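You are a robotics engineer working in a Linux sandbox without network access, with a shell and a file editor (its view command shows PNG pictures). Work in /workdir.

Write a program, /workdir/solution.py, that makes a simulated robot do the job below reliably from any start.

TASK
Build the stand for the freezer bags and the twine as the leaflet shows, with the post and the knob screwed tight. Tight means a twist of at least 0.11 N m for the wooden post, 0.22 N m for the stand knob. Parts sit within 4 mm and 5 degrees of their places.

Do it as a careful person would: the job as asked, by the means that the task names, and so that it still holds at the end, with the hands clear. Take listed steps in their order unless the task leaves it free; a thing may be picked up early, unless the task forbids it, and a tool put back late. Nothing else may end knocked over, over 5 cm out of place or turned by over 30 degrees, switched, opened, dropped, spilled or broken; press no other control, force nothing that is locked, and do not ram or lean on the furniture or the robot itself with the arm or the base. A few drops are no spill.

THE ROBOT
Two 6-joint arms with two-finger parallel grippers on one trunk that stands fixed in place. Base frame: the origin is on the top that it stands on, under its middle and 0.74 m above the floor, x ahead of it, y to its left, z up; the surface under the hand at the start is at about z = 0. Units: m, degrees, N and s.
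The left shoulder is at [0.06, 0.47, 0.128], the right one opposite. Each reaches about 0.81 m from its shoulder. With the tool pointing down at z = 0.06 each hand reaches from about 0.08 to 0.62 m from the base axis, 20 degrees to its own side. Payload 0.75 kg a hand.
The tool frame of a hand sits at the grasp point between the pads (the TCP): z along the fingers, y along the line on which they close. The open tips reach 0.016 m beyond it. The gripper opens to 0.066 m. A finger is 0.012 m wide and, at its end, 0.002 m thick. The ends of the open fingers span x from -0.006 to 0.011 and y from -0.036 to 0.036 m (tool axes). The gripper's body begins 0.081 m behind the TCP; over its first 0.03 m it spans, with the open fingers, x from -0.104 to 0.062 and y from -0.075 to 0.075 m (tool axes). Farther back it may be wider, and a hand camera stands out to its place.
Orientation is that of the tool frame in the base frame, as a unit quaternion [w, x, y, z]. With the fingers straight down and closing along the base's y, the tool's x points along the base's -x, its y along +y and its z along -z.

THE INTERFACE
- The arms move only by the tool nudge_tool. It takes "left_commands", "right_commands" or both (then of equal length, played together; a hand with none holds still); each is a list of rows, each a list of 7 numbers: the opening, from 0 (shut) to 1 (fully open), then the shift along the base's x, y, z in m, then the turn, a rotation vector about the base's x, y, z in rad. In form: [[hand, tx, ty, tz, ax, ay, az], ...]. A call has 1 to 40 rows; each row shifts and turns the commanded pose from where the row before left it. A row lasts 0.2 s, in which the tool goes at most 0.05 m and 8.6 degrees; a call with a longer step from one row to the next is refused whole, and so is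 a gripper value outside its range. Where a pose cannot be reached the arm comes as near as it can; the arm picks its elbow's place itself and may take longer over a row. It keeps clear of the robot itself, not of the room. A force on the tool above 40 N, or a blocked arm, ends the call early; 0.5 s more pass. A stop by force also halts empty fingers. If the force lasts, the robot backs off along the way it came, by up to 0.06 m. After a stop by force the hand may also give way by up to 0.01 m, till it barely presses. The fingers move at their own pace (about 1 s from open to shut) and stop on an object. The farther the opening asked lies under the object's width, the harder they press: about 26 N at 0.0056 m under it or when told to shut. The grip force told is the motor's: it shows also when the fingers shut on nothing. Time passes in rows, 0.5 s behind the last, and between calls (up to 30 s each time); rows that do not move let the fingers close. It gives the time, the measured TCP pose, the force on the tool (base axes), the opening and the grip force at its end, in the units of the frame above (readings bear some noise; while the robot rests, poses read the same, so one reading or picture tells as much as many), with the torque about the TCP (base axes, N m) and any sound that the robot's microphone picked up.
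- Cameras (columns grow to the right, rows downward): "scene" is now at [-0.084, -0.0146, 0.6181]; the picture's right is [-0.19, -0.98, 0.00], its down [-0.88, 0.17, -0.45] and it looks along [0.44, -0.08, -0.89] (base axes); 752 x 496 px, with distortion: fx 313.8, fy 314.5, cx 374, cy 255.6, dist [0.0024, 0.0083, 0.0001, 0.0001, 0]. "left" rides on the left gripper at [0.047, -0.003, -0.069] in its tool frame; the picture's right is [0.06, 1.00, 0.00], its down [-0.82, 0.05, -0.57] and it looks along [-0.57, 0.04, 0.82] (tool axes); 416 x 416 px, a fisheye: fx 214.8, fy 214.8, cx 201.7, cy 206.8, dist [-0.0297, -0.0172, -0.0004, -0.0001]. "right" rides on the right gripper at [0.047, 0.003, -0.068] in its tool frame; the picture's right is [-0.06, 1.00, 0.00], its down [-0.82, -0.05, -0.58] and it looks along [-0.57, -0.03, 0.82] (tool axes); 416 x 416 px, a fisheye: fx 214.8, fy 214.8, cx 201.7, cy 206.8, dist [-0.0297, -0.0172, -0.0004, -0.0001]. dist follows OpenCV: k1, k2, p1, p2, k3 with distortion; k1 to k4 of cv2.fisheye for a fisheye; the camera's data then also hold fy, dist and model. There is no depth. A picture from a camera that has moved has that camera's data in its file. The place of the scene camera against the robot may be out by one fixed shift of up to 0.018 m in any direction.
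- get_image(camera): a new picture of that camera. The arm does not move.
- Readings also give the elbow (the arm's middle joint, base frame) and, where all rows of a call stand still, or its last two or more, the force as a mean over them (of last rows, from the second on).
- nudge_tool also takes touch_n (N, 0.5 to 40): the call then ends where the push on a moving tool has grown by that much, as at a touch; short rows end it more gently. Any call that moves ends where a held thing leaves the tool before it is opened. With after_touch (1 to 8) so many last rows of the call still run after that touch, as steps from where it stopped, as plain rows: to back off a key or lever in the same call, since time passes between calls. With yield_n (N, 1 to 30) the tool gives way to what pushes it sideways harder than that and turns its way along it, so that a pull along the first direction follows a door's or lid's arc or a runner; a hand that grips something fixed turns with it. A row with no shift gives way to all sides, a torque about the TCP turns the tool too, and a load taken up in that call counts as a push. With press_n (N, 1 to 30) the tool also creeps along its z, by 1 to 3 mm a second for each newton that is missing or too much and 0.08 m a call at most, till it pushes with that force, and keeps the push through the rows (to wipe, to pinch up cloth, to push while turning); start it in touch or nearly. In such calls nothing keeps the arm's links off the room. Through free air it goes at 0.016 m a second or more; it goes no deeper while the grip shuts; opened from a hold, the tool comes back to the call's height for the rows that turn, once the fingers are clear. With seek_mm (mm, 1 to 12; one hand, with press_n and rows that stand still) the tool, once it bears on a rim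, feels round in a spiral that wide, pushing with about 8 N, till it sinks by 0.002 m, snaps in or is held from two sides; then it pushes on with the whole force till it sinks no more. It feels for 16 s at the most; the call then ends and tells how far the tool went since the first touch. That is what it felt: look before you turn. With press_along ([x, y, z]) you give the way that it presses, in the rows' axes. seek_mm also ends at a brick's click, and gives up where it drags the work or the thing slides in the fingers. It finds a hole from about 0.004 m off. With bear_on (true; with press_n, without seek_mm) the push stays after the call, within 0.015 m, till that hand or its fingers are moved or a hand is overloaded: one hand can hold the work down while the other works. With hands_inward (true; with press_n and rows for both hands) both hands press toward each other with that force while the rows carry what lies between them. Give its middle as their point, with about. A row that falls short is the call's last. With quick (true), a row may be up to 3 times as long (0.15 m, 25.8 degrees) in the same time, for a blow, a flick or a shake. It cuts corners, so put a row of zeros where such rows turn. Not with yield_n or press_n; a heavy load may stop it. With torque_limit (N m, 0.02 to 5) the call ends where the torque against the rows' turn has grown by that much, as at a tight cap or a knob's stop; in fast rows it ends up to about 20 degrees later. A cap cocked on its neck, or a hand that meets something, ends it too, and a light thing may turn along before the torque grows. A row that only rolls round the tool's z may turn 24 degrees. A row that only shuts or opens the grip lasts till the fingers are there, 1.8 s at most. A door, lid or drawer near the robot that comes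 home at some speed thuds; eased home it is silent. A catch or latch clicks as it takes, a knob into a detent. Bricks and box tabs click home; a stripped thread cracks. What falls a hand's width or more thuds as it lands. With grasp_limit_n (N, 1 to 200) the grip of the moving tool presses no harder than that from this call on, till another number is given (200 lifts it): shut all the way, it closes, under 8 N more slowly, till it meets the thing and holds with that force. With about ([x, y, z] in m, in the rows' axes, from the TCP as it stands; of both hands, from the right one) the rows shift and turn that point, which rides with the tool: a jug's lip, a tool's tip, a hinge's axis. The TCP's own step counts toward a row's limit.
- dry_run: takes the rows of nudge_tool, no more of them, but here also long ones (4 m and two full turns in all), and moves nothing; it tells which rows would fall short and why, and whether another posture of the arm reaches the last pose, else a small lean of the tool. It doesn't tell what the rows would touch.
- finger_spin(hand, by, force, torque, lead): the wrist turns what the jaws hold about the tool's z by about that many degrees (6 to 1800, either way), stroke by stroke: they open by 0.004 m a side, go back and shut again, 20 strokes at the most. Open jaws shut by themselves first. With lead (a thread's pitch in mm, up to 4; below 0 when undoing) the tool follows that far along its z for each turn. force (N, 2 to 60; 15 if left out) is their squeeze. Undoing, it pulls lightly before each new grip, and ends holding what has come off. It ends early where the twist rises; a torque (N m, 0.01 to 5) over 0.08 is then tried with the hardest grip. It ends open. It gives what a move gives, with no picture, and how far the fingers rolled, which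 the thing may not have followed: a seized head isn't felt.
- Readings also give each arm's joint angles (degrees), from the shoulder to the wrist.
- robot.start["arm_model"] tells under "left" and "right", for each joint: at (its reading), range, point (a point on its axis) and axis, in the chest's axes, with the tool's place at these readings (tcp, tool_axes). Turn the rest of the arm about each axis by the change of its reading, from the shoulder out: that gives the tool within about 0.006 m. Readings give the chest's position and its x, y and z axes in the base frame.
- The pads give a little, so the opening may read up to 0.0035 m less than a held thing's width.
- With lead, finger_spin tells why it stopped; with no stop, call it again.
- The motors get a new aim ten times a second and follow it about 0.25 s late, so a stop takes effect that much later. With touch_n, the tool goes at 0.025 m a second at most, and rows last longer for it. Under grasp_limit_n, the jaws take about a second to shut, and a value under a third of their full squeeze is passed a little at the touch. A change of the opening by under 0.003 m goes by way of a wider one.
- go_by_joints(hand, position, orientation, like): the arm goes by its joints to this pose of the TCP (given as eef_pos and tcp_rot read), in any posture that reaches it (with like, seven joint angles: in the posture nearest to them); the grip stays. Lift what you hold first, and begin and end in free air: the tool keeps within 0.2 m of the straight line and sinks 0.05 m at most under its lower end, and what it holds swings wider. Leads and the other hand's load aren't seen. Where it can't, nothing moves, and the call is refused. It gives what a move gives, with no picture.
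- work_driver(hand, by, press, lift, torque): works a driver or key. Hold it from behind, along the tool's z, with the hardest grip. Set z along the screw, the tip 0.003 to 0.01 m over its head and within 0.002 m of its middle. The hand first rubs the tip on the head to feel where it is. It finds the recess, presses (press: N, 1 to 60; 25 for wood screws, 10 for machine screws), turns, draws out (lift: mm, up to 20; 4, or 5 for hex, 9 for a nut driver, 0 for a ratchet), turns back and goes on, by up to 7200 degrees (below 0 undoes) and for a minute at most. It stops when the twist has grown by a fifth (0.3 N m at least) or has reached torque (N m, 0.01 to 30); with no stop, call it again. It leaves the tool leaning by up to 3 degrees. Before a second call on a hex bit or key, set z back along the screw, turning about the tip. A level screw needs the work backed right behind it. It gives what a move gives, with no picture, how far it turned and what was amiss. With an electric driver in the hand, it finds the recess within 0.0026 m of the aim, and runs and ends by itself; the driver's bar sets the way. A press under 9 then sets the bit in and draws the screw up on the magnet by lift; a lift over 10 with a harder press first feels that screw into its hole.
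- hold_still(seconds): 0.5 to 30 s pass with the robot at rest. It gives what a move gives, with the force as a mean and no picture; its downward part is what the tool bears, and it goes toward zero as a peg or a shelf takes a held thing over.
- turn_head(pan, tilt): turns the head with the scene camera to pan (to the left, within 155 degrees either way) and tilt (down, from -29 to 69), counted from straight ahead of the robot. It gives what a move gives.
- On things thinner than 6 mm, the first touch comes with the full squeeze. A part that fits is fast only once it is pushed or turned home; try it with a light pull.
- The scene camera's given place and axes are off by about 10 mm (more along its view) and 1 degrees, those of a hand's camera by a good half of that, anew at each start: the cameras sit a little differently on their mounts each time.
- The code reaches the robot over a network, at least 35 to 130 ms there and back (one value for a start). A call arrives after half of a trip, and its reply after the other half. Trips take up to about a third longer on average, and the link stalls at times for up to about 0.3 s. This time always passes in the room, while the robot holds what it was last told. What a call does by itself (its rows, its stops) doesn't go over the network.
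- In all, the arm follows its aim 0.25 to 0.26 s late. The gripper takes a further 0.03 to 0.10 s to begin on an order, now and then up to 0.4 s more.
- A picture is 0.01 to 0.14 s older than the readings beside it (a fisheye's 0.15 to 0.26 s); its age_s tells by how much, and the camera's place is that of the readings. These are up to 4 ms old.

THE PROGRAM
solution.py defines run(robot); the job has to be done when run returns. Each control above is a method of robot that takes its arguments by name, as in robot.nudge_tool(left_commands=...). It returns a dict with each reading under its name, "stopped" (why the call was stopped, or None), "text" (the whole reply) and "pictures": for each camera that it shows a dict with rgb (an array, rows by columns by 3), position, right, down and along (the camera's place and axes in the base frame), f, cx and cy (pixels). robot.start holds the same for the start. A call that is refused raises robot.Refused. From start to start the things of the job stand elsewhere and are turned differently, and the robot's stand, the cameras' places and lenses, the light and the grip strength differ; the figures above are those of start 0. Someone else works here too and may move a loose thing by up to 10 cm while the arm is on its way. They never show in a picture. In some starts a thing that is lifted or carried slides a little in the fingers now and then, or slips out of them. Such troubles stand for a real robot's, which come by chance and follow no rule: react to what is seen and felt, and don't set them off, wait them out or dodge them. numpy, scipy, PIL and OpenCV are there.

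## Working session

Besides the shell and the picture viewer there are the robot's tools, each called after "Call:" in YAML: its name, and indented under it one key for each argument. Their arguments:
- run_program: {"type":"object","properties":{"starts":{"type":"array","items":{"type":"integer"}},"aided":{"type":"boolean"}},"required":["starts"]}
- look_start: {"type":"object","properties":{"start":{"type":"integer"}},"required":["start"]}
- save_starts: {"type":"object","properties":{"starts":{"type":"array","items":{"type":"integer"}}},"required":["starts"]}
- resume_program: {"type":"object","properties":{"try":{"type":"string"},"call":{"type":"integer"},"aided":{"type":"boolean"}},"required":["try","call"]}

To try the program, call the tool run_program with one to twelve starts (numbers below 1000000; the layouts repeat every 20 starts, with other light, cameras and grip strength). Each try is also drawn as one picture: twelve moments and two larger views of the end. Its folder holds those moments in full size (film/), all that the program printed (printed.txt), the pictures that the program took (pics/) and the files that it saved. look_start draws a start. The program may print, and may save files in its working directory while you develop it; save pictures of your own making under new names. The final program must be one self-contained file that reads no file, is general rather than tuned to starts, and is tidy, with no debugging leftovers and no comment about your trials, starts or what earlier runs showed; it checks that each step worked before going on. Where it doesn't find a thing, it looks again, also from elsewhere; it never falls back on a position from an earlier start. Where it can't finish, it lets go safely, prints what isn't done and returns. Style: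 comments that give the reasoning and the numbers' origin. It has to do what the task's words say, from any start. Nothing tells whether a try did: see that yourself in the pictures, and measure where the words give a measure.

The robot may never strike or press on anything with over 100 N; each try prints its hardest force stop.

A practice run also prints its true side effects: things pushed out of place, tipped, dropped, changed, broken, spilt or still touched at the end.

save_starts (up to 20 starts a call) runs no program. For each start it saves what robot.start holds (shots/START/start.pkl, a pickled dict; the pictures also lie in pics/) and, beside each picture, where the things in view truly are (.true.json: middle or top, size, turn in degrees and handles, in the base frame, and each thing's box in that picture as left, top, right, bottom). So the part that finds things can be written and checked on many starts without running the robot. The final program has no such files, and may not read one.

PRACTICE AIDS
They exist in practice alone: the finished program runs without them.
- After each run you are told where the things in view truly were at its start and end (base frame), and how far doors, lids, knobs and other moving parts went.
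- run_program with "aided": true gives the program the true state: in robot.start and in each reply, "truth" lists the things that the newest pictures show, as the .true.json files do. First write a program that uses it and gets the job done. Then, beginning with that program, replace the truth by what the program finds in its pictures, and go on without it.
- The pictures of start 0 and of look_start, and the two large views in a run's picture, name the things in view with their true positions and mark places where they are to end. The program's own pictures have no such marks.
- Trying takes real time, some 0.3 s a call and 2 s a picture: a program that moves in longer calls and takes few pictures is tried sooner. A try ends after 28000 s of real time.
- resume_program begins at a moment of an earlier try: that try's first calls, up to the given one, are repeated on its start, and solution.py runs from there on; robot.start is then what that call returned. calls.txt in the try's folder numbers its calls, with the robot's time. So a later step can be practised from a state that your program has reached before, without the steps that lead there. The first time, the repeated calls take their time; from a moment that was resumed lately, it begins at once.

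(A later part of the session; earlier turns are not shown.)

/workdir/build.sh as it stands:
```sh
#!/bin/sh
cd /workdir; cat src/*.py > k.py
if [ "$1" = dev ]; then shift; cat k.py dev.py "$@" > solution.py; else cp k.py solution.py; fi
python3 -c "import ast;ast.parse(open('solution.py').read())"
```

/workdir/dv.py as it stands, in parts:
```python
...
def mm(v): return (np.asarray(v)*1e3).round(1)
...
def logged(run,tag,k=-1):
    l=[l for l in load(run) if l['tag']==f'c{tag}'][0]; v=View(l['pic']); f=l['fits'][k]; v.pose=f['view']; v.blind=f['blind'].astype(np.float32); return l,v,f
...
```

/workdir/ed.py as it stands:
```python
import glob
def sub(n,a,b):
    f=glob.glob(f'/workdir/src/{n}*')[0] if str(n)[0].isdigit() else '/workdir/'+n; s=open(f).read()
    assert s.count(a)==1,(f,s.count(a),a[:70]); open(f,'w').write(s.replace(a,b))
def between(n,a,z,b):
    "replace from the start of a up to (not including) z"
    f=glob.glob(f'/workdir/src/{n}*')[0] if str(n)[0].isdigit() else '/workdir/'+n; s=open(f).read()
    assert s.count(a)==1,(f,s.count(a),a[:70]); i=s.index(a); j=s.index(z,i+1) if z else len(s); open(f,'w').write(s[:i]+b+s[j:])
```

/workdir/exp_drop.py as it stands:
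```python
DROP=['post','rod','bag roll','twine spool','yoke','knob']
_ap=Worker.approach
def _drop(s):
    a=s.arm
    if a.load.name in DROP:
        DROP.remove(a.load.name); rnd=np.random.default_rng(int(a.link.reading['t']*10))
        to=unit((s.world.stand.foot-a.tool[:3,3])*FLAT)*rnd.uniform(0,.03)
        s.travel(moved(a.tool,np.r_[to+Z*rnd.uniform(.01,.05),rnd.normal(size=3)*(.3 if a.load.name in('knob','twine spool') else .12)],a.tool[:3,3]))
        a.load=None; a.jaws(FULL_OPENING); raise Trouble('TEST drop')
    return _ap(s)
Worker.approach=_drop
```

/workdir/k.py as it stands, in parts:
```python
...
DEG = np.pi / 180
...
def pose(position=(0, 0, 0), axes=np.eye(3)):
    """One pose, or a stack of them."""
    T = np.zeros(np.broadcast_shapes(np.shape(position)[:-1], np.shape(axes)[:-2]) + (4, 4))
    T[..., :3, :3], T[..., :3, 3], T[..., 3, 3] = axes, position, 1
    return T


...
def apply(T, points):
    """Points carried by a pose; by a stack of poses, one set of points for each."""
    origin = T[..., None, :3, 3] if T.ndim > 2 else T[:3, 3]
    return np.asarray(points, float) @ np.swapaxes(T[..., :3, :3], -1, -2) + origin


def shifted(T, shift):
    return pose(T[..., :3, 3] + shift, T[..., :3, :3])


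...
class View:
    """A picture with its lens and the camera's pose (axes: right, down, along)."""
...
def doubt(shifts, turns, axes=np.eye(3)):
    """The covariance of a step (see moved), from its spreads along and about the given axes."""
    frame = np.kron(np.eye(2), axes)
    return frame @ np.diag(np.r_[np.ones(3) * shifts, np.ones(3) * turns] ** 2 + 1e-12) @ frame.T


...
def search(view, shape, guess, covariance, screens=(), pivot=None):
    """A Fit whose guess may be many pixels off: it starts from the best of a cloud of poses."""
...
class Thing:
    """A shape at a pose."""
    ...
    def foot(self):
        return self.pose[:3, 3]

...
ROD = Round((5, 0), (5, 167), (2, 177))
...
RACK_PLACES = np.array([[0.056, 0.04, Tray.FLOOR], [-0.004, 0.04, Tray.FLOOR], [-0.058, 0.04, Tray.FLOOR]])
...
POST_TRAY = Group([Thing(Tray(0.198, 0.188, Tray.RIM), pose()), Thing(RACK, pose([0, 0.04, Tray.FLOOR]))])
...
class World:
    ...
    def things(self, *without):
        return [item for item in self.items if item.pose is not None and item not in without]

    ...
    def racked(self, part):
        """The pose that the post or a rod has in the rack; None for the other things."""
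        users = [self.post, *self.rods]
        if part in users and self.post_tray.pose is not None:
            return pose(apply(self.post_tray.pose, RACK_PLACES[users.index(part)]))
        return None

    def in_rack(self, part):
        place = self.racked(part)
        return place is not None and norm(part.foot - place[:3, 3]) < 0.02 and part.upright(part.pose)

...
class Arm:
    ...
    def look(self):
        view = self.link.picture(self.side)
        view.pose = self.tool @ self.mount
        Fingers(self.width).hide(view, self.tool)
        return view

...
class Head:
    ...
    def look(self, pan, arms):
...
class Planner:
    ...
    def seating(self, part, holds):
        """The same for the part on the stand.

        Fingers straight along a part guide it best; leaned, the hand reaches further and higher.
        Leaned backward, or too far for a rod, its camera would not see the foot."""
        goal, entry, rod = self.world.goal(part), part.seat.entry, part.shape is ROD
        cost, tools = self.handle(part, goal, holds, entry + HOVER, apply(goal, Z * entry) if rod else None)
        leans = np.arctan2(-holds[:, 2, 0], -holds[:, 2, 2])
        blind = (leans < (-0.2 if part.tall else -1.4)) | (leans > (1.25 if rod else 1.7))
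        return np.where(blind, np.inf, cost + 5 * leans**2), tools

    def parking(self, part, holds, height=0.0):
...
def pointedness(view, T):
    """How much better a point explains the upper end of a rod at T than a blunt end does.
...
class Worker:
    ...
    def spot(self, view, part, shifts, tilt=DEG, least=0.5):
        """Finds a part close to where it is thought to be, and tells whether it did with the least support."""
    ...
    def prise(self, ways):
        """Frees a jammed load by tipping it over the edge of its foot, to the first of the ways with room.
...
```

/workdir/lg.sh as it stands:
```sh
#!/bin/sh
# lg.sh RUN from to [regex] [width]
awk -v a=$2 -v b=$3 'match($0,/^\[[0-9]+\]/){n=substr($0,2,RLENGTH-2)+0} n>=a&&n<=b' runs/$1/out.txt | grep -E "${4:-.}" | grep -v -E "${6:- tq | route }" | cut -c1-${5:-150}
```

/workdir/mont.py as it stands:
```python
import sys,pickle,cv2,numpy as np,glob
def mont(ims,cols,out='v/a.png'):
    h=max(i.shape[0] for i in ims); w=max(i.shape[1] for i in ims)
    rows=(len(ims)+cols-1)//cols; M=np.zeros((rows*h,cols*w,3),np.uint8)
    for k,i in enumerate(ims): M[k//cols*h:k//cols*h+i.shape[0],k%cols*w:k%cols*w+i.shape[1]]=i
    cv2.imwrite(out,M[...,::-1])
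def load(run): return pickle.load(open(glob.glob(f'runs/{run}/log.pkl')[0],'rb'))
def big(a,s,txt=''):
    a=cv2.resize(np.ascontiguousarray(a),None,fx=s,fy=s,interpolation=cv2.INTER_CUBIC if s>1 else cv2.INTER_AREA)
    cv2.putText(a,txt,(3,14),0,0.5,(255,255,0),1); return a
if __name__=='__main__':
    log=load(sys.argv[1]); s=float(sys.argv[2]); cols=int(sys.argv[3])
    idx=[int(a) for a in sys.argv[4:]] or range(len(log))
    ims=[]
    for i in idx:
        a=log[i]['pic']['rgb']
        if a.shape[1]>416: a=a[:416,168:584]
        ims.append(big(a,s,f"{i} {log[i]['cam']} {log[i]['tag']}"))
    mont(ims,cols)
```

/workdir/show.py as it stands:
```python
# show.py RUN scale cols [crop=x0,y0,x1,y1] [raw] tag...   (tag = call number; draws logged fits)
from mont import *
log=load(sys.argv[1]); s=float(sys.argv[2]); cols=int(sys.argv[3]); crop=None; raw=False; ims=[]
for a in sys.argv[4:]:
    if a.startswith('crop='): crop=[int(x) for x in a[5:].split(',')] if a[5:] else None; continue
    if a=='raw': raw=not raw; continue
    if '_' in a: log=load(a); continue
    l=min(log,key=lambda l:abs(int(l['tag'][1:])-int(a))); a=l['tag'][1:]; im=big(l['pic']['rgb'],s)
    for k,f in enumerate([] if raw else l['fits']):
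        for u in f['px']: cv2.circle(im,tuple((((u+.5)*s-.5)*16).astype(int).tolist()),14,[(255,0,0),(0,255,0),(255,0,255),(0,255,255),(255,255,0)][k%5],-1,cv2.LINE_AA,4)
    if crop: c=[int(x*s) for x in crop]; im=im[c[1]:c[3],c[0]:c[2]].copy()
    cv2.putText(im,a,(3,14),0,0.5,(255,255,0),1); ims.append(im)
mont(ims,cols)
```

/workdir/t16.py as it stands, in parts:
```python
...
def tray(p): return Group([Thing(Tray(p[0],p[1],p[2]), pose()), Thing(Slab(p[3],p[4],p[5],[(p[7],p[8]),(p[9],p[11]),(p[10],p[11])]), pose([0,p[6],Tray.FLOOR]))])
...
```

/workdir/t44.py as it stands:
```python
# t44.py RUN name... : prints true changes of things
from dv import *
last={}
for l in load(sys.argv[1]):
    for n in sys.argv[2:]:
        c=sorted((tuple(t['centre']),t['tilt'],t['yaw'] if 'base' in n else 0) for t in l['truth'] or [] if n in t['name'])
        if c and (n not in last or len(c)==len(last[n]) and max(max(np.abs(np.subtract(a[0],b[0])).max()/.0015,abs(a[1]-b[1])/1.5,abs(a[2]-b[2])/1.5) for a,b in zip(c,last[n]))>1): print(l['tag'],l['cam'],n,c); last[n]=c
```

```bash
cd /workdir && python3 t44.py 050_start236 'refill' spool | head -20; ./lg.sh 050_start236 425 660 'spot|survey|examine|find|Trying|plan|==|SLIDE|glide False' 150
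```

```text
c6 left refill [((0.255, -0.284, 0.01), 0, 0)]
c6 left spool [((0.373, -0.226, 0.05), 0, 0)]
c570 right refill [((0.24, -0.288, 0.01), 0, 0)]
c630 right spool [((0.391, -0.313, 0.05), 0, 0)]
c680 right spool [((0.392, -0.313, 0.091), 0, 0)]
c684 right spool [((0.331, -0.03, 0.246), 2, 0)]
c692 right spool [((0.283, 0.016, 0.248), 1, 0)]
c712 right spool [((0.284, 0.015, 0.083), 1, 0)]
c726 right spool [((0.284, 0.017, 0.076), 0, 0)]
c1007 right spool [((0.281, 0.017, 0.076), 0, 0)]
[456]  spot rod 0.89:50 moved (0.3 0.2 -0.3) <0.1 0.1> err(2.0 1.4 -0.8) tilt0 z0.006
[456] == add rod t 569.8
[461]   find leaflet 0.58 err(-118.4 -0.8 -113.0) tilt0 z0.0 2.5s
[461] survey base:2 roll:5 tray:3 tray:2 rod:4 spoo:15 yoke:1 knob:2
[461]  plan seating 10.8 left grasp (0.0 0.0 125.0) lean 17
[466]  spot rod 0.85:46 moved (1.1 0.0 0.1) <0.1 -0.1> err(1.3 1.1 -4.8) tilt0 z0.004
[479]  spot rod 0.87:47 moved (0.7 0.1 0.0) <-0.0 -0.4> err(2.0 1.3 -4.8) tilt0 z0.004
[535]  spot rod 0.85:47 moved (-0.0 0.2 -1.1) <0.3 0.2> err(1.5 1.5 -1.6) tilt0 z0.006
[535] == add bag roll t 660.4
[539] survey base:2 roll:5 tray:3 tray:2 spoo:13 yoke:0 knob:2
[539]  plan seating 10.7 right grasp (-0.0 0.0 100.0) lean 17
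[543]  spot bag roll 0.94:97 moved (-2.5 2.4 5.6) <0.2 -0.2> err(2.5 0.7 0.6) tilt1 z0.005
[555]  spot bag roll 0.95:93 moved (-0.9 -0.2 0.5) <0.1 -0.4> err(1.6 0.5 1.1) tilt1 z0.005
[559]  SLIDE bag roll (4.6 0.3 -4.4) tilt 1 18 w 0.0462 rows 15
[619]  spot bag roll 0.96:96 moved (-0.1 -1.0 1.2) <-0.1 -0.3> err(1.0 -0.4 1.2) tilt0 z0.026
[619] == add twine spool t 764.4
[624]   find leaflet 0.58 err(-119.1 -1.2 -113.0) tilt0 z0.0 1.6s
[624] survey base:1 tray:2 tray:1 spoo:16 yoke:1 knob:1
[636]   FAILED examine 0.27:21/0.38:36
Trying again, since the twine spool is not where it was
[640]   find leaflet 0.56 err(-119.6 -1.0 -113.0) tilt0 z0.0 1.8s
[640] survey base:1 tray:2 tray:1 spoo:2 yoke:1 knob:1
[652]  examine twine spool axis [-0.  0.  1.] 0 err(0.4 0.5 1.6) tilt0 z0.0 was err(-1.6 -0.4 0.0) tilt0 z0.0
[652]  plan seating 15.7 right grasp (0.0 0.0 82.0) lean 60
[656]  spot twine spool 1.00:66 moved (-0.0 1.0 0.1) <0.1 0.2> err(0.4 1.4 1.7) tilt0 z0.0
```

```bash
cd /workdir && python3 show.py 050_start229 1.2 3 334 398 519 && python3 - <<'E'
import sys; sys.argv=['x']
from dv import *
import glob
for l in load('050_start229'):
    if l['tag'] in('c334','c398','c519'): print(l['tag'],[(f['shape'],round(f['support'],2)) for f in l['fits']])
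S=[]
for d in sorted(glob.glob('runs/04[5689]_*')+glob.glob('runs/050_*')):
    S+=[round(f['support'],2) for l in load(d[5:]) for f in l['fits'] if 'POST_TRAY' in f['shape']]
print(sorted(S)[:30],len(S))
E
cat dv.py
```

```text
c334 [(['POST_TRAY'], np.float64(0.44))]
c398 [(['POST_TRAY'], np.float64(0.47))]
c519 [(['POST_TRAY'], np.float64(0.59)), (['ROD'], np.float64(0.98))]
[np.float64(0.44), np.float64(0.47), np.float64(0.59), np.float64(0.59), np.float64(0.71), np.float64(0.72), np.float64(0.74), np.float64(0.74), np.float64(0.75), np.float64(0.75), np.float64(0.75), np.float64(0.78), np.float64(0.79), np.float64(0.79), np.float64(0.79), np.float64(0.79), np.float64(0.8), np.float64(0.8), np.float64(0.81), np.float64(0.81), np.float64(0.82), np.float64(0.82), np.float64(0.83), np.float64(0.83), np.float64(0.84), np.float64(0.84), np.float64(0.85), np.float64(0.85), np.float64(0.85), np.float64(0.85)] 124
from k import *
from mont import *
np.set_printoptions(precision=4,suppress=True,linewidth=170)
def mm(v): return (np.asarray(v)*1e3).round(1)
def dg(v): return (np.asarray(v)/DEG).round(2)
def start(i): return pickle.load(open(f'shots/{i}/start.pkl','rb'))
def draw(view,items,s=2,txt='',rgb=None):
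    a=big(np.clip(view.rgb if rgb is None else rgb,0,255).astype(np.uint8),s,txt)
    for k,(shape,T) in enumerate(items):
        o=placed(T,shape.outline(apply(inv(T),view.eye))); p=view.project(o[:,0])
        for u in p[view.shows(p)]: cv2.circle(a,tuple((((u+.5)*s-.5)*16).astype(int).tolist()),16,[(255,0,0),(0,255,0),(255,0,255),(0,255,255),(255,255,0)][k%5],-1,cv2.LINE_AA,4)
    return a
def logged(run,tag,k=-1):
    l=[l for l in load(run) if l['tag']==f'c{tag}'][0]; v=View(l['pic']); f=l['fits'][k]; v.pose=f['view']; v.blind=f['blind'].astype(np.float32); return l,v,f
def held(s):
    D=pickle.load(open(f'held_{s}.pkl','rb'))
    for d in D:
        def view(d=d):
            v=View(d['pic']); v.pose=d['view']; v.blind=np.unpackbits(d['blind']).reshape(416,416).astype(np.float32); return v
        d['v']=view; d['tool']=pose(d['pivot'],(d['view']@inv(MOUNTS[d['side']]))[:3,:3])
    return D
```

View /workdir/v/a.png

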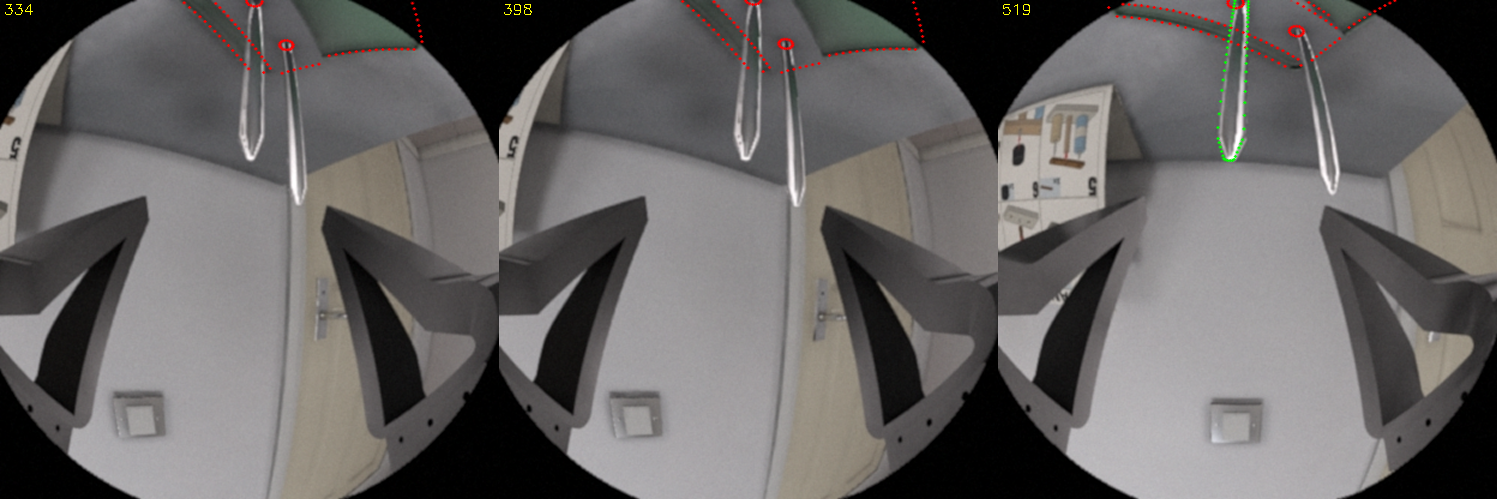

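```bash
cd /workdir && python3 - <<'E'
from ed import *
between(70,'''        view, tray = self.arm.look(), self.world.post_tray
''','''    def prise(''','''        view, tray = self.arm.look(), self.world.post_tray
        if self.world.in_rack(part):
            fit = search(view, tray.shape, tray.pose, doubt([0.008, 0.008, 0.002], np.array([0.5, 0.5, 2]) * DEG),
                         self.world.things(tray))
            # A leaned hand sees no more than the rack's end, which gives some 45 samples.
            if fit.count > max(0.5 * fit.visible, 30):
                tray.pose = fit.pose
                part.pose = shifted(part.pose, self.world.racked(part)[:3, 3] - part.foot)
                return self.spot(view, part, [0.0015, 0.0015, 0.001], 1.2 * DEG)
        return self.spot(view, part, [0.008, 0.008, 0.002])

''')
E
./build.sh dev; python3 - <<'E'
import sys; sys.argv=['x']
from dv import *
for c in (334,398,519):
    l,v,f=logged('050_start229',c,0)
    g=search(v,POST_TRAY,f['guess'],f['cov']); t=[t for t in l['truth'] if t['name']=='pointed rod']
    print(c,g.count,g.visible,g.support,[mm(apply(g.pose,p)) for p in RACK_PLACES[1:]],[x['centre'] for x in t])
E
```

```text
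334 44.05780724204344 73 0.6035316060553896 [array([367.7, 224.8,   3.3]), array([391.4, 273.3,   4.2])] [[0.398, 0.277, 0.093], [0.374, 0.229, 0.093]]
398 42.464965771609144 72 0.5897911912723492 [array([368.6, 225.6,   2.2]), array([392.3, 274.2,   2.8])] [[0.398, 0.277, 0.093], [0.374, 0.229, 0.093]]
519 65.84350694918894 98 0.671872519889683 [array([368.2, 223.2,   2.7]), array([391.9, 271.7,   3.3])] [[0.398, 0.277, 0.093], [0.374, 0.229, 0.093]]
```

```bash
cd /workdir && python3 - <<'E'
import sys; sys.argv=['x']
from dv import *
for c in (334,398,519):
    l,v,f=logged('050_start229',c,0)
    sc=[Thing(ROD,pose(apply(f['guess'],p))) for p in RACK_PLACES[1:]]
    g=search(v,POST_TRAY,f['guess'],f['cov'],sc)
    print(c,round(g.count),g.visible,round(g.support,2),[mm(apply(g.pose,p)) for p in RACK_PLACES[1:]])
    for k in (0,1):
        T=sc[k].pose; r=search(v,ROD,T,doubt([.008,.008,.002],[DEG,DEG,0]),[sc[1-k],Thing(POST_TRAY,f['guess'])],apply(T,Z*.088)); print('   direct',round(r.support,2),mm(apply(r.pose,Z*.145)))
E
```

```text
334 32 46 0.44 [array([368.1, 225.3,   2.8]), array([391.9, 273.8,   3.5])]
   direct 0.95 [368.6 226.6 148.6]
   direct 1.0 [391.9 274.1 148.7]
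398 33 41 0.45 [array([368. , 225.3,   2.7]), array([391.7, 273.8,   3.3])]
   direct 0.96 [368.5 226.6 148.4]
   direct 0.89 [391.1 273.6 149. ]
519 54 73 0.59 [array([367.9, 222.9,   3. ]), array([391.6, 271.4,   3.6])]
   direct 0.96 [369.3 226.8 147.7]
   direct 1.0 [390.4 274.3 149.1]
```

```bash
cd /workdir && python3 - <<'E'
from ed import *
sub(70,"which gives some 45 samples","which gives some 30 samples")
sub(70,"max(0.5 * fit.visible, 30)","max(0.5 * fit.visible, 25)")
E
./build.sh dev exp_drop.py
```

```text
(no output)
```

Call:
run_program:
  starts: [239,240,241,243,245,249]
  aided: true

```text
start 239: the program ran to its end; ended at 1999 s after 1762 calls; force stops 0; side effects: none; picture: runs/051_start239/film.png
truly, at the start (base frame, m): marble base middle [0.218, -0.001, 0.02], turned -159.0 degrees; pointed rod middle [0.302, 0.285, 0.093], turned -77.0 degrees; pointed rod middle [0.314, 0.232, 0.093], turned -77.0 degrees; freezer bag roll middle [0.276, -0.155, 0.065], turned 59.0 degrees; twine spool middle [0.127, -0.189, 0.05], turned -3.0 degrees; wooden yoke middle [0.211, -0.307, 0.021], turned -93.0 degrees; wooden post middle [0.328, 0.174, 0.085], turned 103.0 degrees; stand knob middle [0.284, 0.394, 0.012], turned 89.0 degrees; post tray middle [0.276, 0.219, 0.017], turned -77.0 degrees; bag stand leaflet middle [0.505, -0.02, 0.133], turned -91.0 degrees; refill tray middle [0.261, -0.31, 0.01], turned -93.0 degrees
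truly, at the end (base frame, m): marble base middle [0.218, -0.001, 0.02], turned -159.0 degrees; pointed rod middle [0.278, 0.022, 0.095], turned -118.0 degrees; pointed rod middle [0.154, -0.018, 0.094], turned 6.0 degrees; freezer bag roll middle [0.277, 0.022, 0.091], turned 40.0 degrees; twine spool middle [0.053, -0.156, 0.05], turned 13.0 degrees; wooden yoke middle [0.211, -0.307, 0.021], turned -93.0 degrees; wooden post middle [0.218, -0.001, 0.107], turned 85.0 degrees; refill tray middle [0.261, -0.31, 0.01], turned -93.0 degrees; post tray middle [0.276, 0.219, 0.017], turned -77.0 degrees; blue dish cloth middle [0.19, -0.748, 0.019], its own corners [[0.285, -0.809, 0.004], [0.238, -0.717, 0.002], [0.153, -0.657, 0.001], [0.148, -0.858, 0.002]], 26% lying open
[80] Trying again, since TEST drop
[347] Trying again, since TEST drop
[551] Trying again, since TEST drop
[678] Trying again, since TEST drop
[859] Trying again, since the twine spool does not go down
[1044] Trying again, since the twine spool does not go down
[1191] Trying again, since the twine spool does not go down
[1379] Trying again, since the twine spool does not go down
[1514] Trying again, since the twine spool does not go down
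[1549] Trying again, since the twine spool is not where it was
[1742] Given up, since the twine spool does not go down
[1762] Not fitted: twine spool, yoke, knob

start 240: the program ran to its end; ended at 1452 s after 849 calls; force stops 0; side effects: none; picture: runs/051_start240/film.png
truly, at the start (base frame, m): marble base middle [0.208, -0.012, 0.02], turned -177.0 degrees; pointed rod middle [0.341, 0.272, 0.093], turned -80.0 degrees; pointed rod middle [0.351, 0.219, 0.093], turned -80.0 degrees; freezer bag roll middle [0.209, -0.163, 0.065], turned -21.0 degrees; twine spool middle [0.383, -0.13, 0.05], turned -17.0 degrees; wooden yoke middle [0.272, -0.363, 0.021], turned -96.0 degrees; wooden post middle [0.362, 0.16, 0.085], turned 100.0 degrees; stand knob middle [0.438, -0.03, 0.012], turned 102.0 degrees; post tray middle [0.312, 0.208, 0.017], turned -80.0 degrees; bag stand leaflet middle [0.591, -0.084, 0.133], turned -91.0 degrees; refill tray middle [0.322, -0.368, 0.01], turned -96.0 degrees
truly, at the end (base frame, m): marble base middle [0.19, -0.074, 0.02], turned 179.0 degrees; pointed rod middle [0.341, 0.272, 0.093], turned -80.0 degrees; pointed rod middle [0.434, 0.221, 0.024], turned -89.0 degrees; freezer bag roll middle [0.209, -0.163, 0.065], turned -21.0 degrees; twine spool middle [0.383, -0.13, 0.05], turned -17.0 degrees; wooden yoke middle [0.269, -0.363, 0.021], turned -96.0 degrees; wooden post middle [0.19, -0.074, 0.107], turned 32.0 degrees; refill tray middle [0.318, -0.368, 0.01], turned -96.0 degrees; post tray middle [0.312, 0.208, 0.017], turned -80.0 degrees
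[27] Trying again, since the base is not where it was
[95] Trying again, since TEST drop
[392] Trying again, since TEST drop
[451] Trying again, since the rod is not where it was
[510] Trying again, since the rod is not where it was
[569] Trying again, since the rod is not where it was
[638] Trying again, since the rod is not where it was
[705] Trying again, since the rod is not where it was
[780] Trying again, since the fingers missed the rod
[847] Given up, since the rod is not where it was
[849] Not fitted: rod, rod, bag roll, twine spool, yoke, knob

start 241: the program ran to its end; ended at 733 s after 430 calls; force stops 0; side effects: none; picture: runs/051_start241/film.png
truly, at the start (base frame, m): marble base middle [0.386, -0.028, 0.02], turned -138.0 degrees; pointed rod middle [0.395, 0.341, 0.093], turned -78.0 degrees; pointed rod middle [0.406, 0.288, 0.093], turned -78.0 degrees; freezer bag roll middle [0.423, -0.258, 0.069], turned -129.0 degrees; twine spool middle [0.22, -0.242, 0.05], turned 8.0 degrees; wooden yoke middle [0.337, -0.272, 0.021], turned -89.0 degrees; wooden post middle [0.418, 0.229, 0.085], turned 102.0 degrees; stand knob middle [0.216, 0.055, 0.012], turned -177.0 degrees; post tray middle [0.367, 0.276, 0.017], turned -78.0 degrees; refill tray middle [0.387, -0.271, 0.01], turned -89.0 degrees; bag stand leaflet middle [0.628, 0.029, 0.133], turned -89.0 degrees
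truly, at the end (base frame, m): marble base middle [0.306, -0.034, 0.02], turned -149.0 degrees; pointed rod middle [0.395, 0.341, 0.093], turned -78.0 degrees; pointed rod middle [0.406, 0.287, 0.093], turned -79.0 degrees; freezer bag roll middle [0.423, -0.258, 0.069], turned -129.0 degrees; twine spool middle [0.22, -0.242, 0.05], turned 8.0 degrees; wooden yoke middle [0.328, -0.269, 0.021], turned -92.0 degrees; stand knob middle [0.216, 0.055, 0.012], turned -177.0 degrees; post tray middle [0.367, 0.276, 0.017], turned -78.0 degrees; refill tray middle [0.387, -0.271, 0.01], turned -89.0 degrees; blue dish cloth middle [0.29, -0.748, 0.019], its own corners [[0.385, -0.808, 0.004], [0.338, -0.716, 0.002], [0.253, -0.657, 0.001], [0.249, -0.858, 0.002]], 26% lying open
[121] Trying again, since TEST drop
[171] Trying again, since the fingers missed the post
[196] Trying again, since the post is not where it was
[211] Trying again, since the post is not where it was
[232] Trying again, since the post is not where it was
[290] Trying again, since the post is not where it was
[348] Trying again, since the post is not where it was
[422] Given up, since the post is not where it was
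[430] Not fitted: post, rod, rod, bag roll, twine spool, yoke, knob

start 243: the program ran to its end; ended at 1459 s after 1195 calls; force stops 0; side effects: none; picture: runs/051_start243/film.png
truly, at the start (base frame, m): marble base middle [0.267, 0.013, 0.02], turned -67.0 degrees; pointed rod middle [0.338, 0.4, 0.093], turned -76.0 degrees; pointed rod middle [0.351, 0.347, 0.093], turned -76.0 degrees; freezer bag roll middle [0.418, -0.075, 0.065], turned -156.0 degrees; twine spool middle [0.109, -0.29, 0.05], turned -11.0 degrees; wooden yoke middle [0.284, -0.284, 0.021], turned -93.0 degrees; wooden post middle [0.366, 0.289, 0.085], turned 104.0 degrees; stand knob middle [0.425, 0.105, 0.012], turned 61.0 degrees; post tray middle [0.314, 0.334, 0.017], turned -76.0 degrees; bag stand leaflet middle [0.575, 0.018, 0.133], turned -89.0 degrees; refill tray middle [0.334, -0.286, 0.01], turned -93.0 degrees
truly, at the end (base frame, m): marble base middle [0.258, 0.014, 0.02], turned -72.0 degrees; pointed rod middle [0.239, 0.075, 0.095], turned -132.0 degrees; pointed rod middle [0.278, -0.047, 0.095], turned 147.0 degrees; freezer bag roll middle [0.239, 0.075, 0.091], turned -87.0 degrees; twine spool middle [0.278, -0.047, 0.076], turned -117.0 degrees; wooden yoke middle [0.258, 0.014, 0.171], turned 107.0 degrees; wooden post middle [0.258, 0.014, 0.107], turned -122.0 degrees; stand knob middle [0.258, 0.014, 0.188], turned 105.0 degrees; post tray middle [0.314, 0.334, 0.017], turned -76.0 degrees; refill tray middle [0.334, -0.286, 0.01], turned -93.0 degrees; blue dish cloth middle [0.24, -0.698, 0.019], its own corners [[0.335, -0.759, 0.004], [0.288, -0.666, 0.002], [0.203, -0.607, 0.001], [0.199, -0.808, 0.002]], 26%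 lying open
[79] Trying again, since TEST drop
[361] Trying again, since TEST drop
[563] Trying again, since TEST drop
[708] Trying again, since TEST drop
[837] Trying again, since TEST drop
[940] Trying again, since TEST drop
[1195] The stand is built.

start 245: the program ran to its end; ended at 745 s after 415 calls; force stops 0; side effects: none; picture: runs/051_start245/film.png
truly, at the start (base frame, m): marble base middle [0.341, -0.044, 0.02], turned -143.0 degrees; pointed rod middle [0.376, 0.25, 0.093], turned -98.0 degrees; pointed rod middle [0.369, 0.197, 0.093], turned -98.0 degrees; freezer bag roll middle [0.184, -0.376, 0.065], turned 141.0 degrees; twine spool middle [0.379, -0.205, 0.05], turned 31.0 degrees; wooden yoke middle [0.285, -0.398, 0.021], turned -81.0 degrees; wooden post middle [0.361, 0.137, 0.085], turned 82.0 degrees; stand knob middle [0.294, 0.136, 0.016], turned 127.0 degrees; post tray middle [0.329, 0.198, 0.017], turned -98.0 degrees; bag stand leaflet middle [0.585, -0.095, 0.133], turned -87.0 degrees; refill tray middle [0.334, -0.39, 0.01], turned -81.0 degrees
truly, at the end (base frame, m): marble base middle [0.341, -0.044, 0.02], turned -143.0 degrees; pointed rod middle [0.376, 0.25, 0.093], turned -98.0 degrees; pointed rod middle [0.369, 0.197, 0.093], turned -98.0 degrees; freezer bag roll middle [0.184, -0.376, 0.065], turned 141.0 degrees; twine spool middle [0.379, -0.205, 0.05], turned 31.0 degrees; wooden yoke middle [0.285, -0.398, 0.021], turned -81.0 degrees; wooden post middle [0.03, 0.031, 0.012], turned -179.0 degrees; stand knob middle [0.294, 0.136, 0.016], turned 127.0 degrees; refill tray middle [0.334, -0.39, 0.01], turned -81.0 degrees; post tray middle [0.329, 0.198, 0.017], turned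 -98.0 degrees
[83] Trying again, since TEST drop
[121] Trying again, since the post is not where it was
[159] Trying again, since the post is not where it was
[197] Trying again, since the post is not where it was
[253] Trying again, since the post is not where it was
[292] Trying again, since the post is not where it was
[350] Trying again, since the post is not where it was
[413] Given up, since the post is not where it was
[415] Not fitted: post, rod, rod, bag roll, twine spool, yoke, knob

start 249: the program ran to its end; ended at 1399 s after 992 calls; force stops 0; side effects: none; picture: runs/051_start249/film.png
truly, at the start (base frame, m): marble base middle [0.291, -0.061, 0.02], turned -93.0 degrees; pointed rod middle [0.398, 0.277, 0.093], turned -116.0 degrees; pointed rod middle [0.374, 0.229, 0.093], turned -116.0 degrees; freezer bag roll middle [0.437, -0.485, 0.065], turned 118.0 degrees; twine spool middle [0.392, -0.161, 0.05], turned 4.0 degrees; wooden yoke middle [0.271, -0.366, 0.021], turned -90.0 degrees; wooden post middle [0.348, 0.175, 0.085], turned 64.0 degrees; stand knob middle [0.196, -0.024, 0.012], turned -81.0 degrees; post tray middle [0.337, 0.243, 0.017], turned -116.0 degrees; bag stand leaflet middle [0.567, -0.132, 0.133], turned -94.0 degrees; refill tray middle [0.321, -0.366, 0.01], turned -90.0 degrees
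truly, at the end (base frame, m): marble base middle [0.275, -0.032, 0.02], turned -84.0 degrees; pointed rod middle [0.398, 0.277, 0.093], turned -116.0 degrees; pointed rod middle [0.08, -0.336, 0.005], turned -116.0 degrees; twine spool middle [0.392, -0.161, 0.05], turned 4.0 degrees; wooden yoke middle [0.271, -0.366, 0.021], turned -90.0 degrees; wooden post middle [0.275, -0.032, 0.107], turned 32.0 degrees; stand knob middle [0.196, -0.024, 0.012], turned -81.0 degrees; refill tray middle [0.321, -0.366, 0.01], turned -90.0 degrees; post tray middle [0.337, 0.243, 0.017], turned -116.0 degrees; bag stand leaflet middle [0.567, -0.133, 0.133], turned -94.0 degrees
[121] Trying again, since TEST drop
[398] Trying again, since TEST drop
[416] Trying again, since the rod is not where it was
[635] Trying again, since the rod does not sit right
[684] Trying again, since the rod is not where it was
[752] Trying again, since the rod is not where it was
[832] Trying again, since the fingers missed the rod
[903] Trying again, since the rod is not where it was
[981] Given up, since the fingers missed the rod
[992] Not fitted: rod, rod, bag roll, twine spool, yoke, knob
```

```bash
cd /workdir; for f in runs/0[2-5]*/out.txt; do awk -v f=$f '/== add/{p=$4" "$5} /left the tool|has slipped|does not show in the f/&&/Trying/{print f,p,substr($0,20,70)}' $f; done; echo; for f in runs/0[2-5]*/out.txt; do grep SLIDE $f | sed 's/[()]/ /g' | awk -v f=$f '{for(i=1;i<=NF;i++) if($i=="tilt"){z=$(i-1); if(z>9||z<-12) print f,$0}}'; done | cut -c1-120; ls -d runs/0[2-5]*/out.txt | wc -l; grep -l "The stand is built" runs/0[2-5]*/out.txt | wc -l
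```

```text
runs/024_start0/out.txt   the rod does not show in the fingers
runs/024_start6/out.txt   the rod does not show in the fingers
runs/027_start0/out.txt   the right arm stopped: stopped in row 1 (right hand): the held thing 
runs/031_start57/out.txt bag roll  the right arm stopped: stopped in row 10 (right hand): the held thing
runs/038_start40/out.txt bag roll  the right arm stopped: stopped in row 2 (right hand): the held thing 
runs/038_start67/out.txt rod t  the left arm stopped: stopped in row 2 (left hand): the held thing le
runs/040_start50/out.txt yoke t  the right arm stopped: stopped in row 1 (right hand): the held thing 
runs/040_start50/out.txt yoke t  the yoke has slipped
runs/043_start94/out.txt twine spool  the left arm stopped: stopped in row 8 (left hand): the held thing le
runs/043_start94/out.txt twine spool  the left arm stopped: stopped in row 8 (left hand): the held thing le
runs/044_start62/out.txt   the left arm stopped: stopped in row 2 (left hand): the held thing le
runs/049_start227/out.txt yoke t  the right arm stopped: stopped in row 9 (right hand): the held thing 

runs/024_start3/out.txt [325]  SLIDE rod  -3.2 -0.4 18.9  tilt 0 0 w 0.0091 rows 3
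runs/028_start10/out.txt [291]  SLIDE rod  3.4 0.4 12.5  tilt 0 0 w 0.0096 rows 3
runs/029_start16/out.txt [596]  SLIDE bag roll  4.3 0.1 9.2  tilt 1 4 w 0.0458 rows 3
runs/031_start26/out.txt [75]  SLIDE post  2.3 0.3 28.0  tilt 0 0 w 0.0243 rows 3
runs/031_start26/out.txt [623]  SLIDE twine spool  3.3 -0.2 12.6  tilt 0 0 w 0.052 rows 3
runs/037_start40/out.txt [103]  SLIDE yoke  -0.2 -1.6 40.4  tilt 0 0 w 0.0362 rows 3
runs/037_start68/out.txt [101]  SLIDE yoke  -7.4 0.5 25.5  tilt 0 0 w 0.0286 rows 3
runs/038_start67/out.txt [390]  SLIDE rod  -4.3 -2.9 50.4  tilt 95 95 w 0.0 rows 2
runs/040_start50/out.txt [593]  SLIDE yoke  11.3 0.1 36.3  tilt 0 0 w 0.006 rows 2
runs/040_start50/out.txt [636]  SLIDE yoke  12.3 -0.2 38.0  tilt 0 0 w 0.0286 rows 1
runs/040_start50/out.txt [718]  SLIDE yoke  2.7 0.6 9.4  tilt 0 0 w 0.0356 rows 1
runs/042_start26/out.txt [452]  SLIDE bag roll  15.8 -0.2 22.4  tilt 0 1 w 0.0462 rows 2
runs/044_start62/out.txt [576]  SLIDE rod  -28.4 -1.3 42.8  tilt 86 89 w 0.0024 rows 2
runs/045_start200/out.txt [565]  SLIDE bag roll  12.8 2.3 35.2  tilt 0 1 w 0.0486 rows 2
runs/046_start219/out.txt [300]  SLIDE rod  1.4 -0.3 32.5  tilt 0 0 w 0.009 rows 2
runs/046_start219/out.txt [309]  SLIDE rod  -41.7 2.8 -15.4  tilt 0 45 w 0.009 rows 12
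runs/047_start217/out.txt [73]  SLIDE post  1.3 0.2 10.6  tilt 0 0 w 0.0226 rows 1
156
77
```

```bash
cd /workdir && ./lg.sh 051_start239 347 462 'examine|find|Trying|plan|==|load|foot|inspect|spot' 150; cat show.py | head -30
```

```text
[351]   find leaflet 0.55  2.8s
[362]  examine rod axis [-0.22  0.94  0.25] 76 err(-3.2 15.7 -2.3) tilt110 z-0.005 was err(8.7 -45.5 -17.0) tilt110 z-0.005
[362]  plan seating 15.9 left grasp (-0.0 0.0 61.9) lean 45
[368]  spot rod 0.70:49 moved (-4.1 -3.8 -1.8) <-13.6 53.8> err(-7.3 11.9 -4.1) tilt110 z-0.005
[382]  spot rod 0.82:51 moved (-0.8 1.0 0.4) <-13.3 53.8> err(-8.0 12.9 -3.6) tilt110 z-0.005
[398]  load 0.70:49/0.82:51 w 0.0089 slid (7.8 0.0 7.8) <0.0 0.0 0.0> err(-5.3 2.7 -5.8) tilt109 z0.056
[404]  load 0.70:49/0.82:51 w 0.0089 slid (0.0 -0.0 0.0) <0.0 0.0 0.0> err(-0.5 -1.2 1.2) tilt176 z0.065
[411]  load 0.82:51/0.97:165 w 0.0089 slid (0.0 -0.0 0.0) <0.0 0.0 0.0> err(0.0 -1.3 -1.1) tilt175 z0.043
[411]  foot <-0.0 -0.0 -0.0> err(0.1 -1.3 -0.9) tilt175 z0.043
[422]  load 0.97:165/0.97:162 w 0.0089 slid (0.0 0.0 -0.0) <0.0 0.0 0.0> err(-0.9 -0.0 -0.7) tilt177 z0.007
[441]  spot rod 0.88:46 moved (-0.1 -0.1 0.5) <-0.1 -0.1> err(0.4 -0.7 1.0) tilt177 z0.006
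[441]  inspect rod (-0.2 -0.1 0.5) true(2.9 -4.3)
[441] == add rod t 548.9
[446]  plan seating 10.6 left grasp (0.0 0.0 125.0) lean 0
[451]  spot rod 0.78:44 moved (1.5 0.2 0.3) <-0.7 -0.3> err(-3.7 2.7 -3.4) tilt0 z0.004
# show.py RUN scale cols [crop=x0,y0,x1,y1] [raw] tag...   (tag = call number; draws logged fits)
from mont import *
log=load(sys.argv[1]); s=float(sys.argv[2]); cols=int(sys.argv[3]); crop=None; raw=False; ims=[]
for a in sys.argv[4:]:
    if a.startswith('crop='): crop=[int(x) for x in a[5:].split(',')] if a[5:] else None; continue
    if a=='raw': raw=not raw; continue
    if '_' in a: log=load(a); continue
    l=min(log,key=lambda l:abs(int(l['tag'][1:])-int(a))); a=l['tag'][1:]; im=big(l['pic']['rgb'],s)
    for k,f in enumerate([] if raw else l['fits']):
        for u in f['px']: cv2.circle(im,tuple((((u+.5)*s-.5)*16).astype(int).tolist()),14,[(255,0,0),(0,255,0),(255,0,255),(0,255,255),(255,255,0)][k%5],-1,cv2.LINE_AA,4)
    if crop: c=[int(x*s) for x in crop]; im=im[c[1]:c[3],c[0]:c[2]].copy()
    cv2.putText(im,a,(3,14),0,0.5,(255,255,0),1); ims.append(im)
mont(ims,cols)
```

```bash
cd /workdir && python3 show.py 051_start239 0.9 4 raw 362 398 411 441 && python3 - <<'E'
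import sys; sys.argv=['x']
from dv import *
import glob
l,v,f=logged('051_start239',441); print('239 on stand',pointedness(v,f['pose']))
S=[]
for d in sorted(glob.glob('runs/04[5689]_*')+glob.glob('runs/050_*')):
    for l in load(d[5:]):
        if l['fits'] and 'ROD' in l['fits'][-1]['shape'] and len(l['fits'])>1 and 'POST_TRAY' not in l['fits'][0]['shape'] and l['fits'][-1]['support']>.7:
            f=l['fits'][-1]; v=View(l['pic']); v.pose=f['view']; v.blind=f['blind'].astype(np.float32); S.append(round(float(pointedness(v,f['pose'])),2))
print(sorted(S))
E
```

```text
239 on stand 0.03128411869208014
[-0.14, -0.13, -0.11, -0.11, -0.08, -0.08, -0.07, -0.06, -0.05, -0.05, -0.05, -0.04, -0.04, -0.04, -0.04, -0.04, -0.03, -0.03, -0.03, -0.03, -0.03, -0.03, -0.03, -0.02, -0.01, -0.01, -0.01, -0.01, -0.01, -0.01, -0.01, -0.0, 0.0, 0.01, 0.01, 0.01, 0.01, 0.01, 0.01, 0.01, 0.01, 0.01, 0.01, 0.02, 0.02, 0.02, 0.02, 0.02, 0.02, 0.03, 0.03, 0.03, 0.03, 0.03, 0.05, 0.05, 0.05, 0.05, 0.05, 0.05, 0.05, 0.05, 0.05, 0.06, 0.06, 0.06, 0.06, 0.06, 0.07, 0.07, 0.07, 0.08, 0.08, 0.08, 0.09, 0.1, 0.1, 0.1, 0.11, 0.11, 0.14, 0.18]
```

View /workdir/v/a.png

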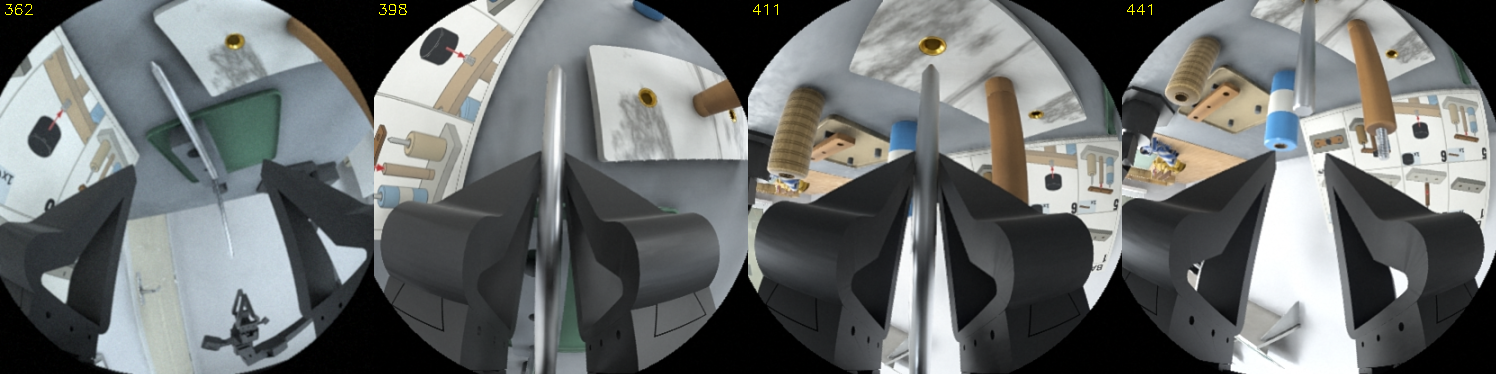

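```bash
cd /workdir && python3 - <<'E'
from ed import *
sub(60,'''        Leaned backward, or too far for a rod, its camera would not see the foot."""''','''        Leaned backward, or too far for a rod, its camera would not see the foot. Nor would it
        see a top that reaches back past it, 65 mm behind the pads."""''')
sub(60,'''(leans > (1.25 if rod else 1.7))
''','''(leans > (1.25 if rod else 1.7))
        blind |= apply(inv(holds), [2 * part.middle])[:, 0, 2] < -0.065
''')
E
./lg.sh 051_start240 392 850 'examine|find rod|Trying|plan|spot' 110 | awk '!/find rod 0\.[0-3]/' | head -40; python3 show.py 051_start240 2 3 crop=150,60,400,260 raw 397 051_start241 crop=150,200,400,400 126 051_start245 88
```

```text
[397]   find rod 0.45 err(1.9 -51.6 -2.0) tilt0 z0.004 3.5s
[400]   find rod 0.45 err(1.9 -51.6 -2.0) tilt0 z0.004 3.0s
[403]   find rod 0.45 err(1.9 -51.6 -2.0) tilt0 z0.004 3.1s
[406]   find rod 0.45 err(1.9 -51.6 -2.0) tilt0 z0.004 1.5s
[409]   find rod 0.45 err(1.9 -51.6 -2.0) tilt0 z0.004 1.1s
[414]   find rod 0.45 err(1.9 -51.6 -2.0) tilt0 z0.004 4.5s
[420]   find rod 0.45 err(1.9 -51.6 -2.0) tilt0 z0.004 4.0s
[425]   find rod 0.45 err(1.9 -51.6 -2.0) tilt0 z0.004 2.1s
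[430]   find rod 0.45 err(1.9 -51.6 -2.0) tilt0 z0.004 2.4s
[435]   find rod 0.45 err(1.9 -51.6 -2.0) tilt0 z0.004 4.3s
[440]   find rod 0.45 err(1.9 -51.6 -2.0) tilt0 z0.004 2.7s
[451]   FAILED examine 0.42:20/0.34:16
Trying again, since the rod is not where it was
[456]   find rod 0.52 err(-259.8 -291.8 21.5) tilt0 z0.004 3.1s
[462]   find rod 0.53 err(-475.4 -227.8 -4.5) tilt0 z0.004 3.3s
[510]   FAILED examine 0.15:9/0.61:36
Trying again, since the rod is not where it was
[515]   find rod 0.51 err(-260.0 -292.4 21.5) tilt0 z0.004 3.0s
[518]   find rod 0.46 err(48.4 -246.1 -9.0) tilt104 z-0.003 3.1s
[521]   find rod 0.46 err(46.5 -182.0 -9.0) tilt104 z-0.003 2.4s
[569]   FAILED examine 0.41:22/0.39:24
Trying again, since the rod is not where it was
[581]   find rod 0.44 err(44.9 -265.2 -9.0) tilt104 z-0.003 3.1s
[628]  examine rod axis [-0.03  1.    0.05] 87 err(46.1 -276.4 1.8) tilt104 z-0.003 was err(44.9 -265.2 -9.0) 
[628]  plan seating 27.4 right grasp (-7.3 7.3 68.0) lean 60
[631]  spot rod 0.64:45 moved (0.4 0.9 0.2) <-1.4 57.2> err(46.5 -275.5 2.0) tilt104 z-0.003
[638]  spot rod 0.47:33 moved (0.0 0.0 0.0) <-1.4 57.2> err(46.5 -275.5 2.0) tilt104 z-0.003
Trying again, since the rod is not where it was
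[653]   find rod 0.46 err(-10.0 -342.0 64.5) tilt104 z-0.003 2.5s
[656]   find rod 0.46 err(47.1 -181.0 -9.0) tilt104 z-0.003 2.4s
[705]   FAILED examine 0.28:17/0.24:13
Trying again, since the rod is not where it was
[713]   find rod 0.44 err(47.4 -249.1 -9.0) tilt104 z-0.003 2.7s
[716]   find rod 0.46 err(58.2 -101.6 64.5) tilt104 z-0.003 2.9s
[719]   find rod 0.52 err(-207.0 -488.7 -9.0) tilt104 z-0.003 1.5s
[763]  examine rod axis [-0.09 -0.99 -0.06] 93 err(-207.0 -563.9 -10.3) tilt104 z-0.003 was err(-207.0 -488.7 
[763]  plan seating inf left grasp (0.0 0.0 88.5) lean -180
[763]  plan parking 17.9 right grasp (-10.0 -2.7 109.0) lean -120
[767]  spot rod 0.65:45 moved (0.7 1.9 1.2) <-4.8 -57.0> err(-206.3 -562.0 -9.2) tilt104 z-0.003
[776]  spot rod 0.59:40 moved (-0.9 -0.9 0.6) <-4.3 -57.1> err(-207.1 -562.9 -8.6) tilt104 z-0.003
```

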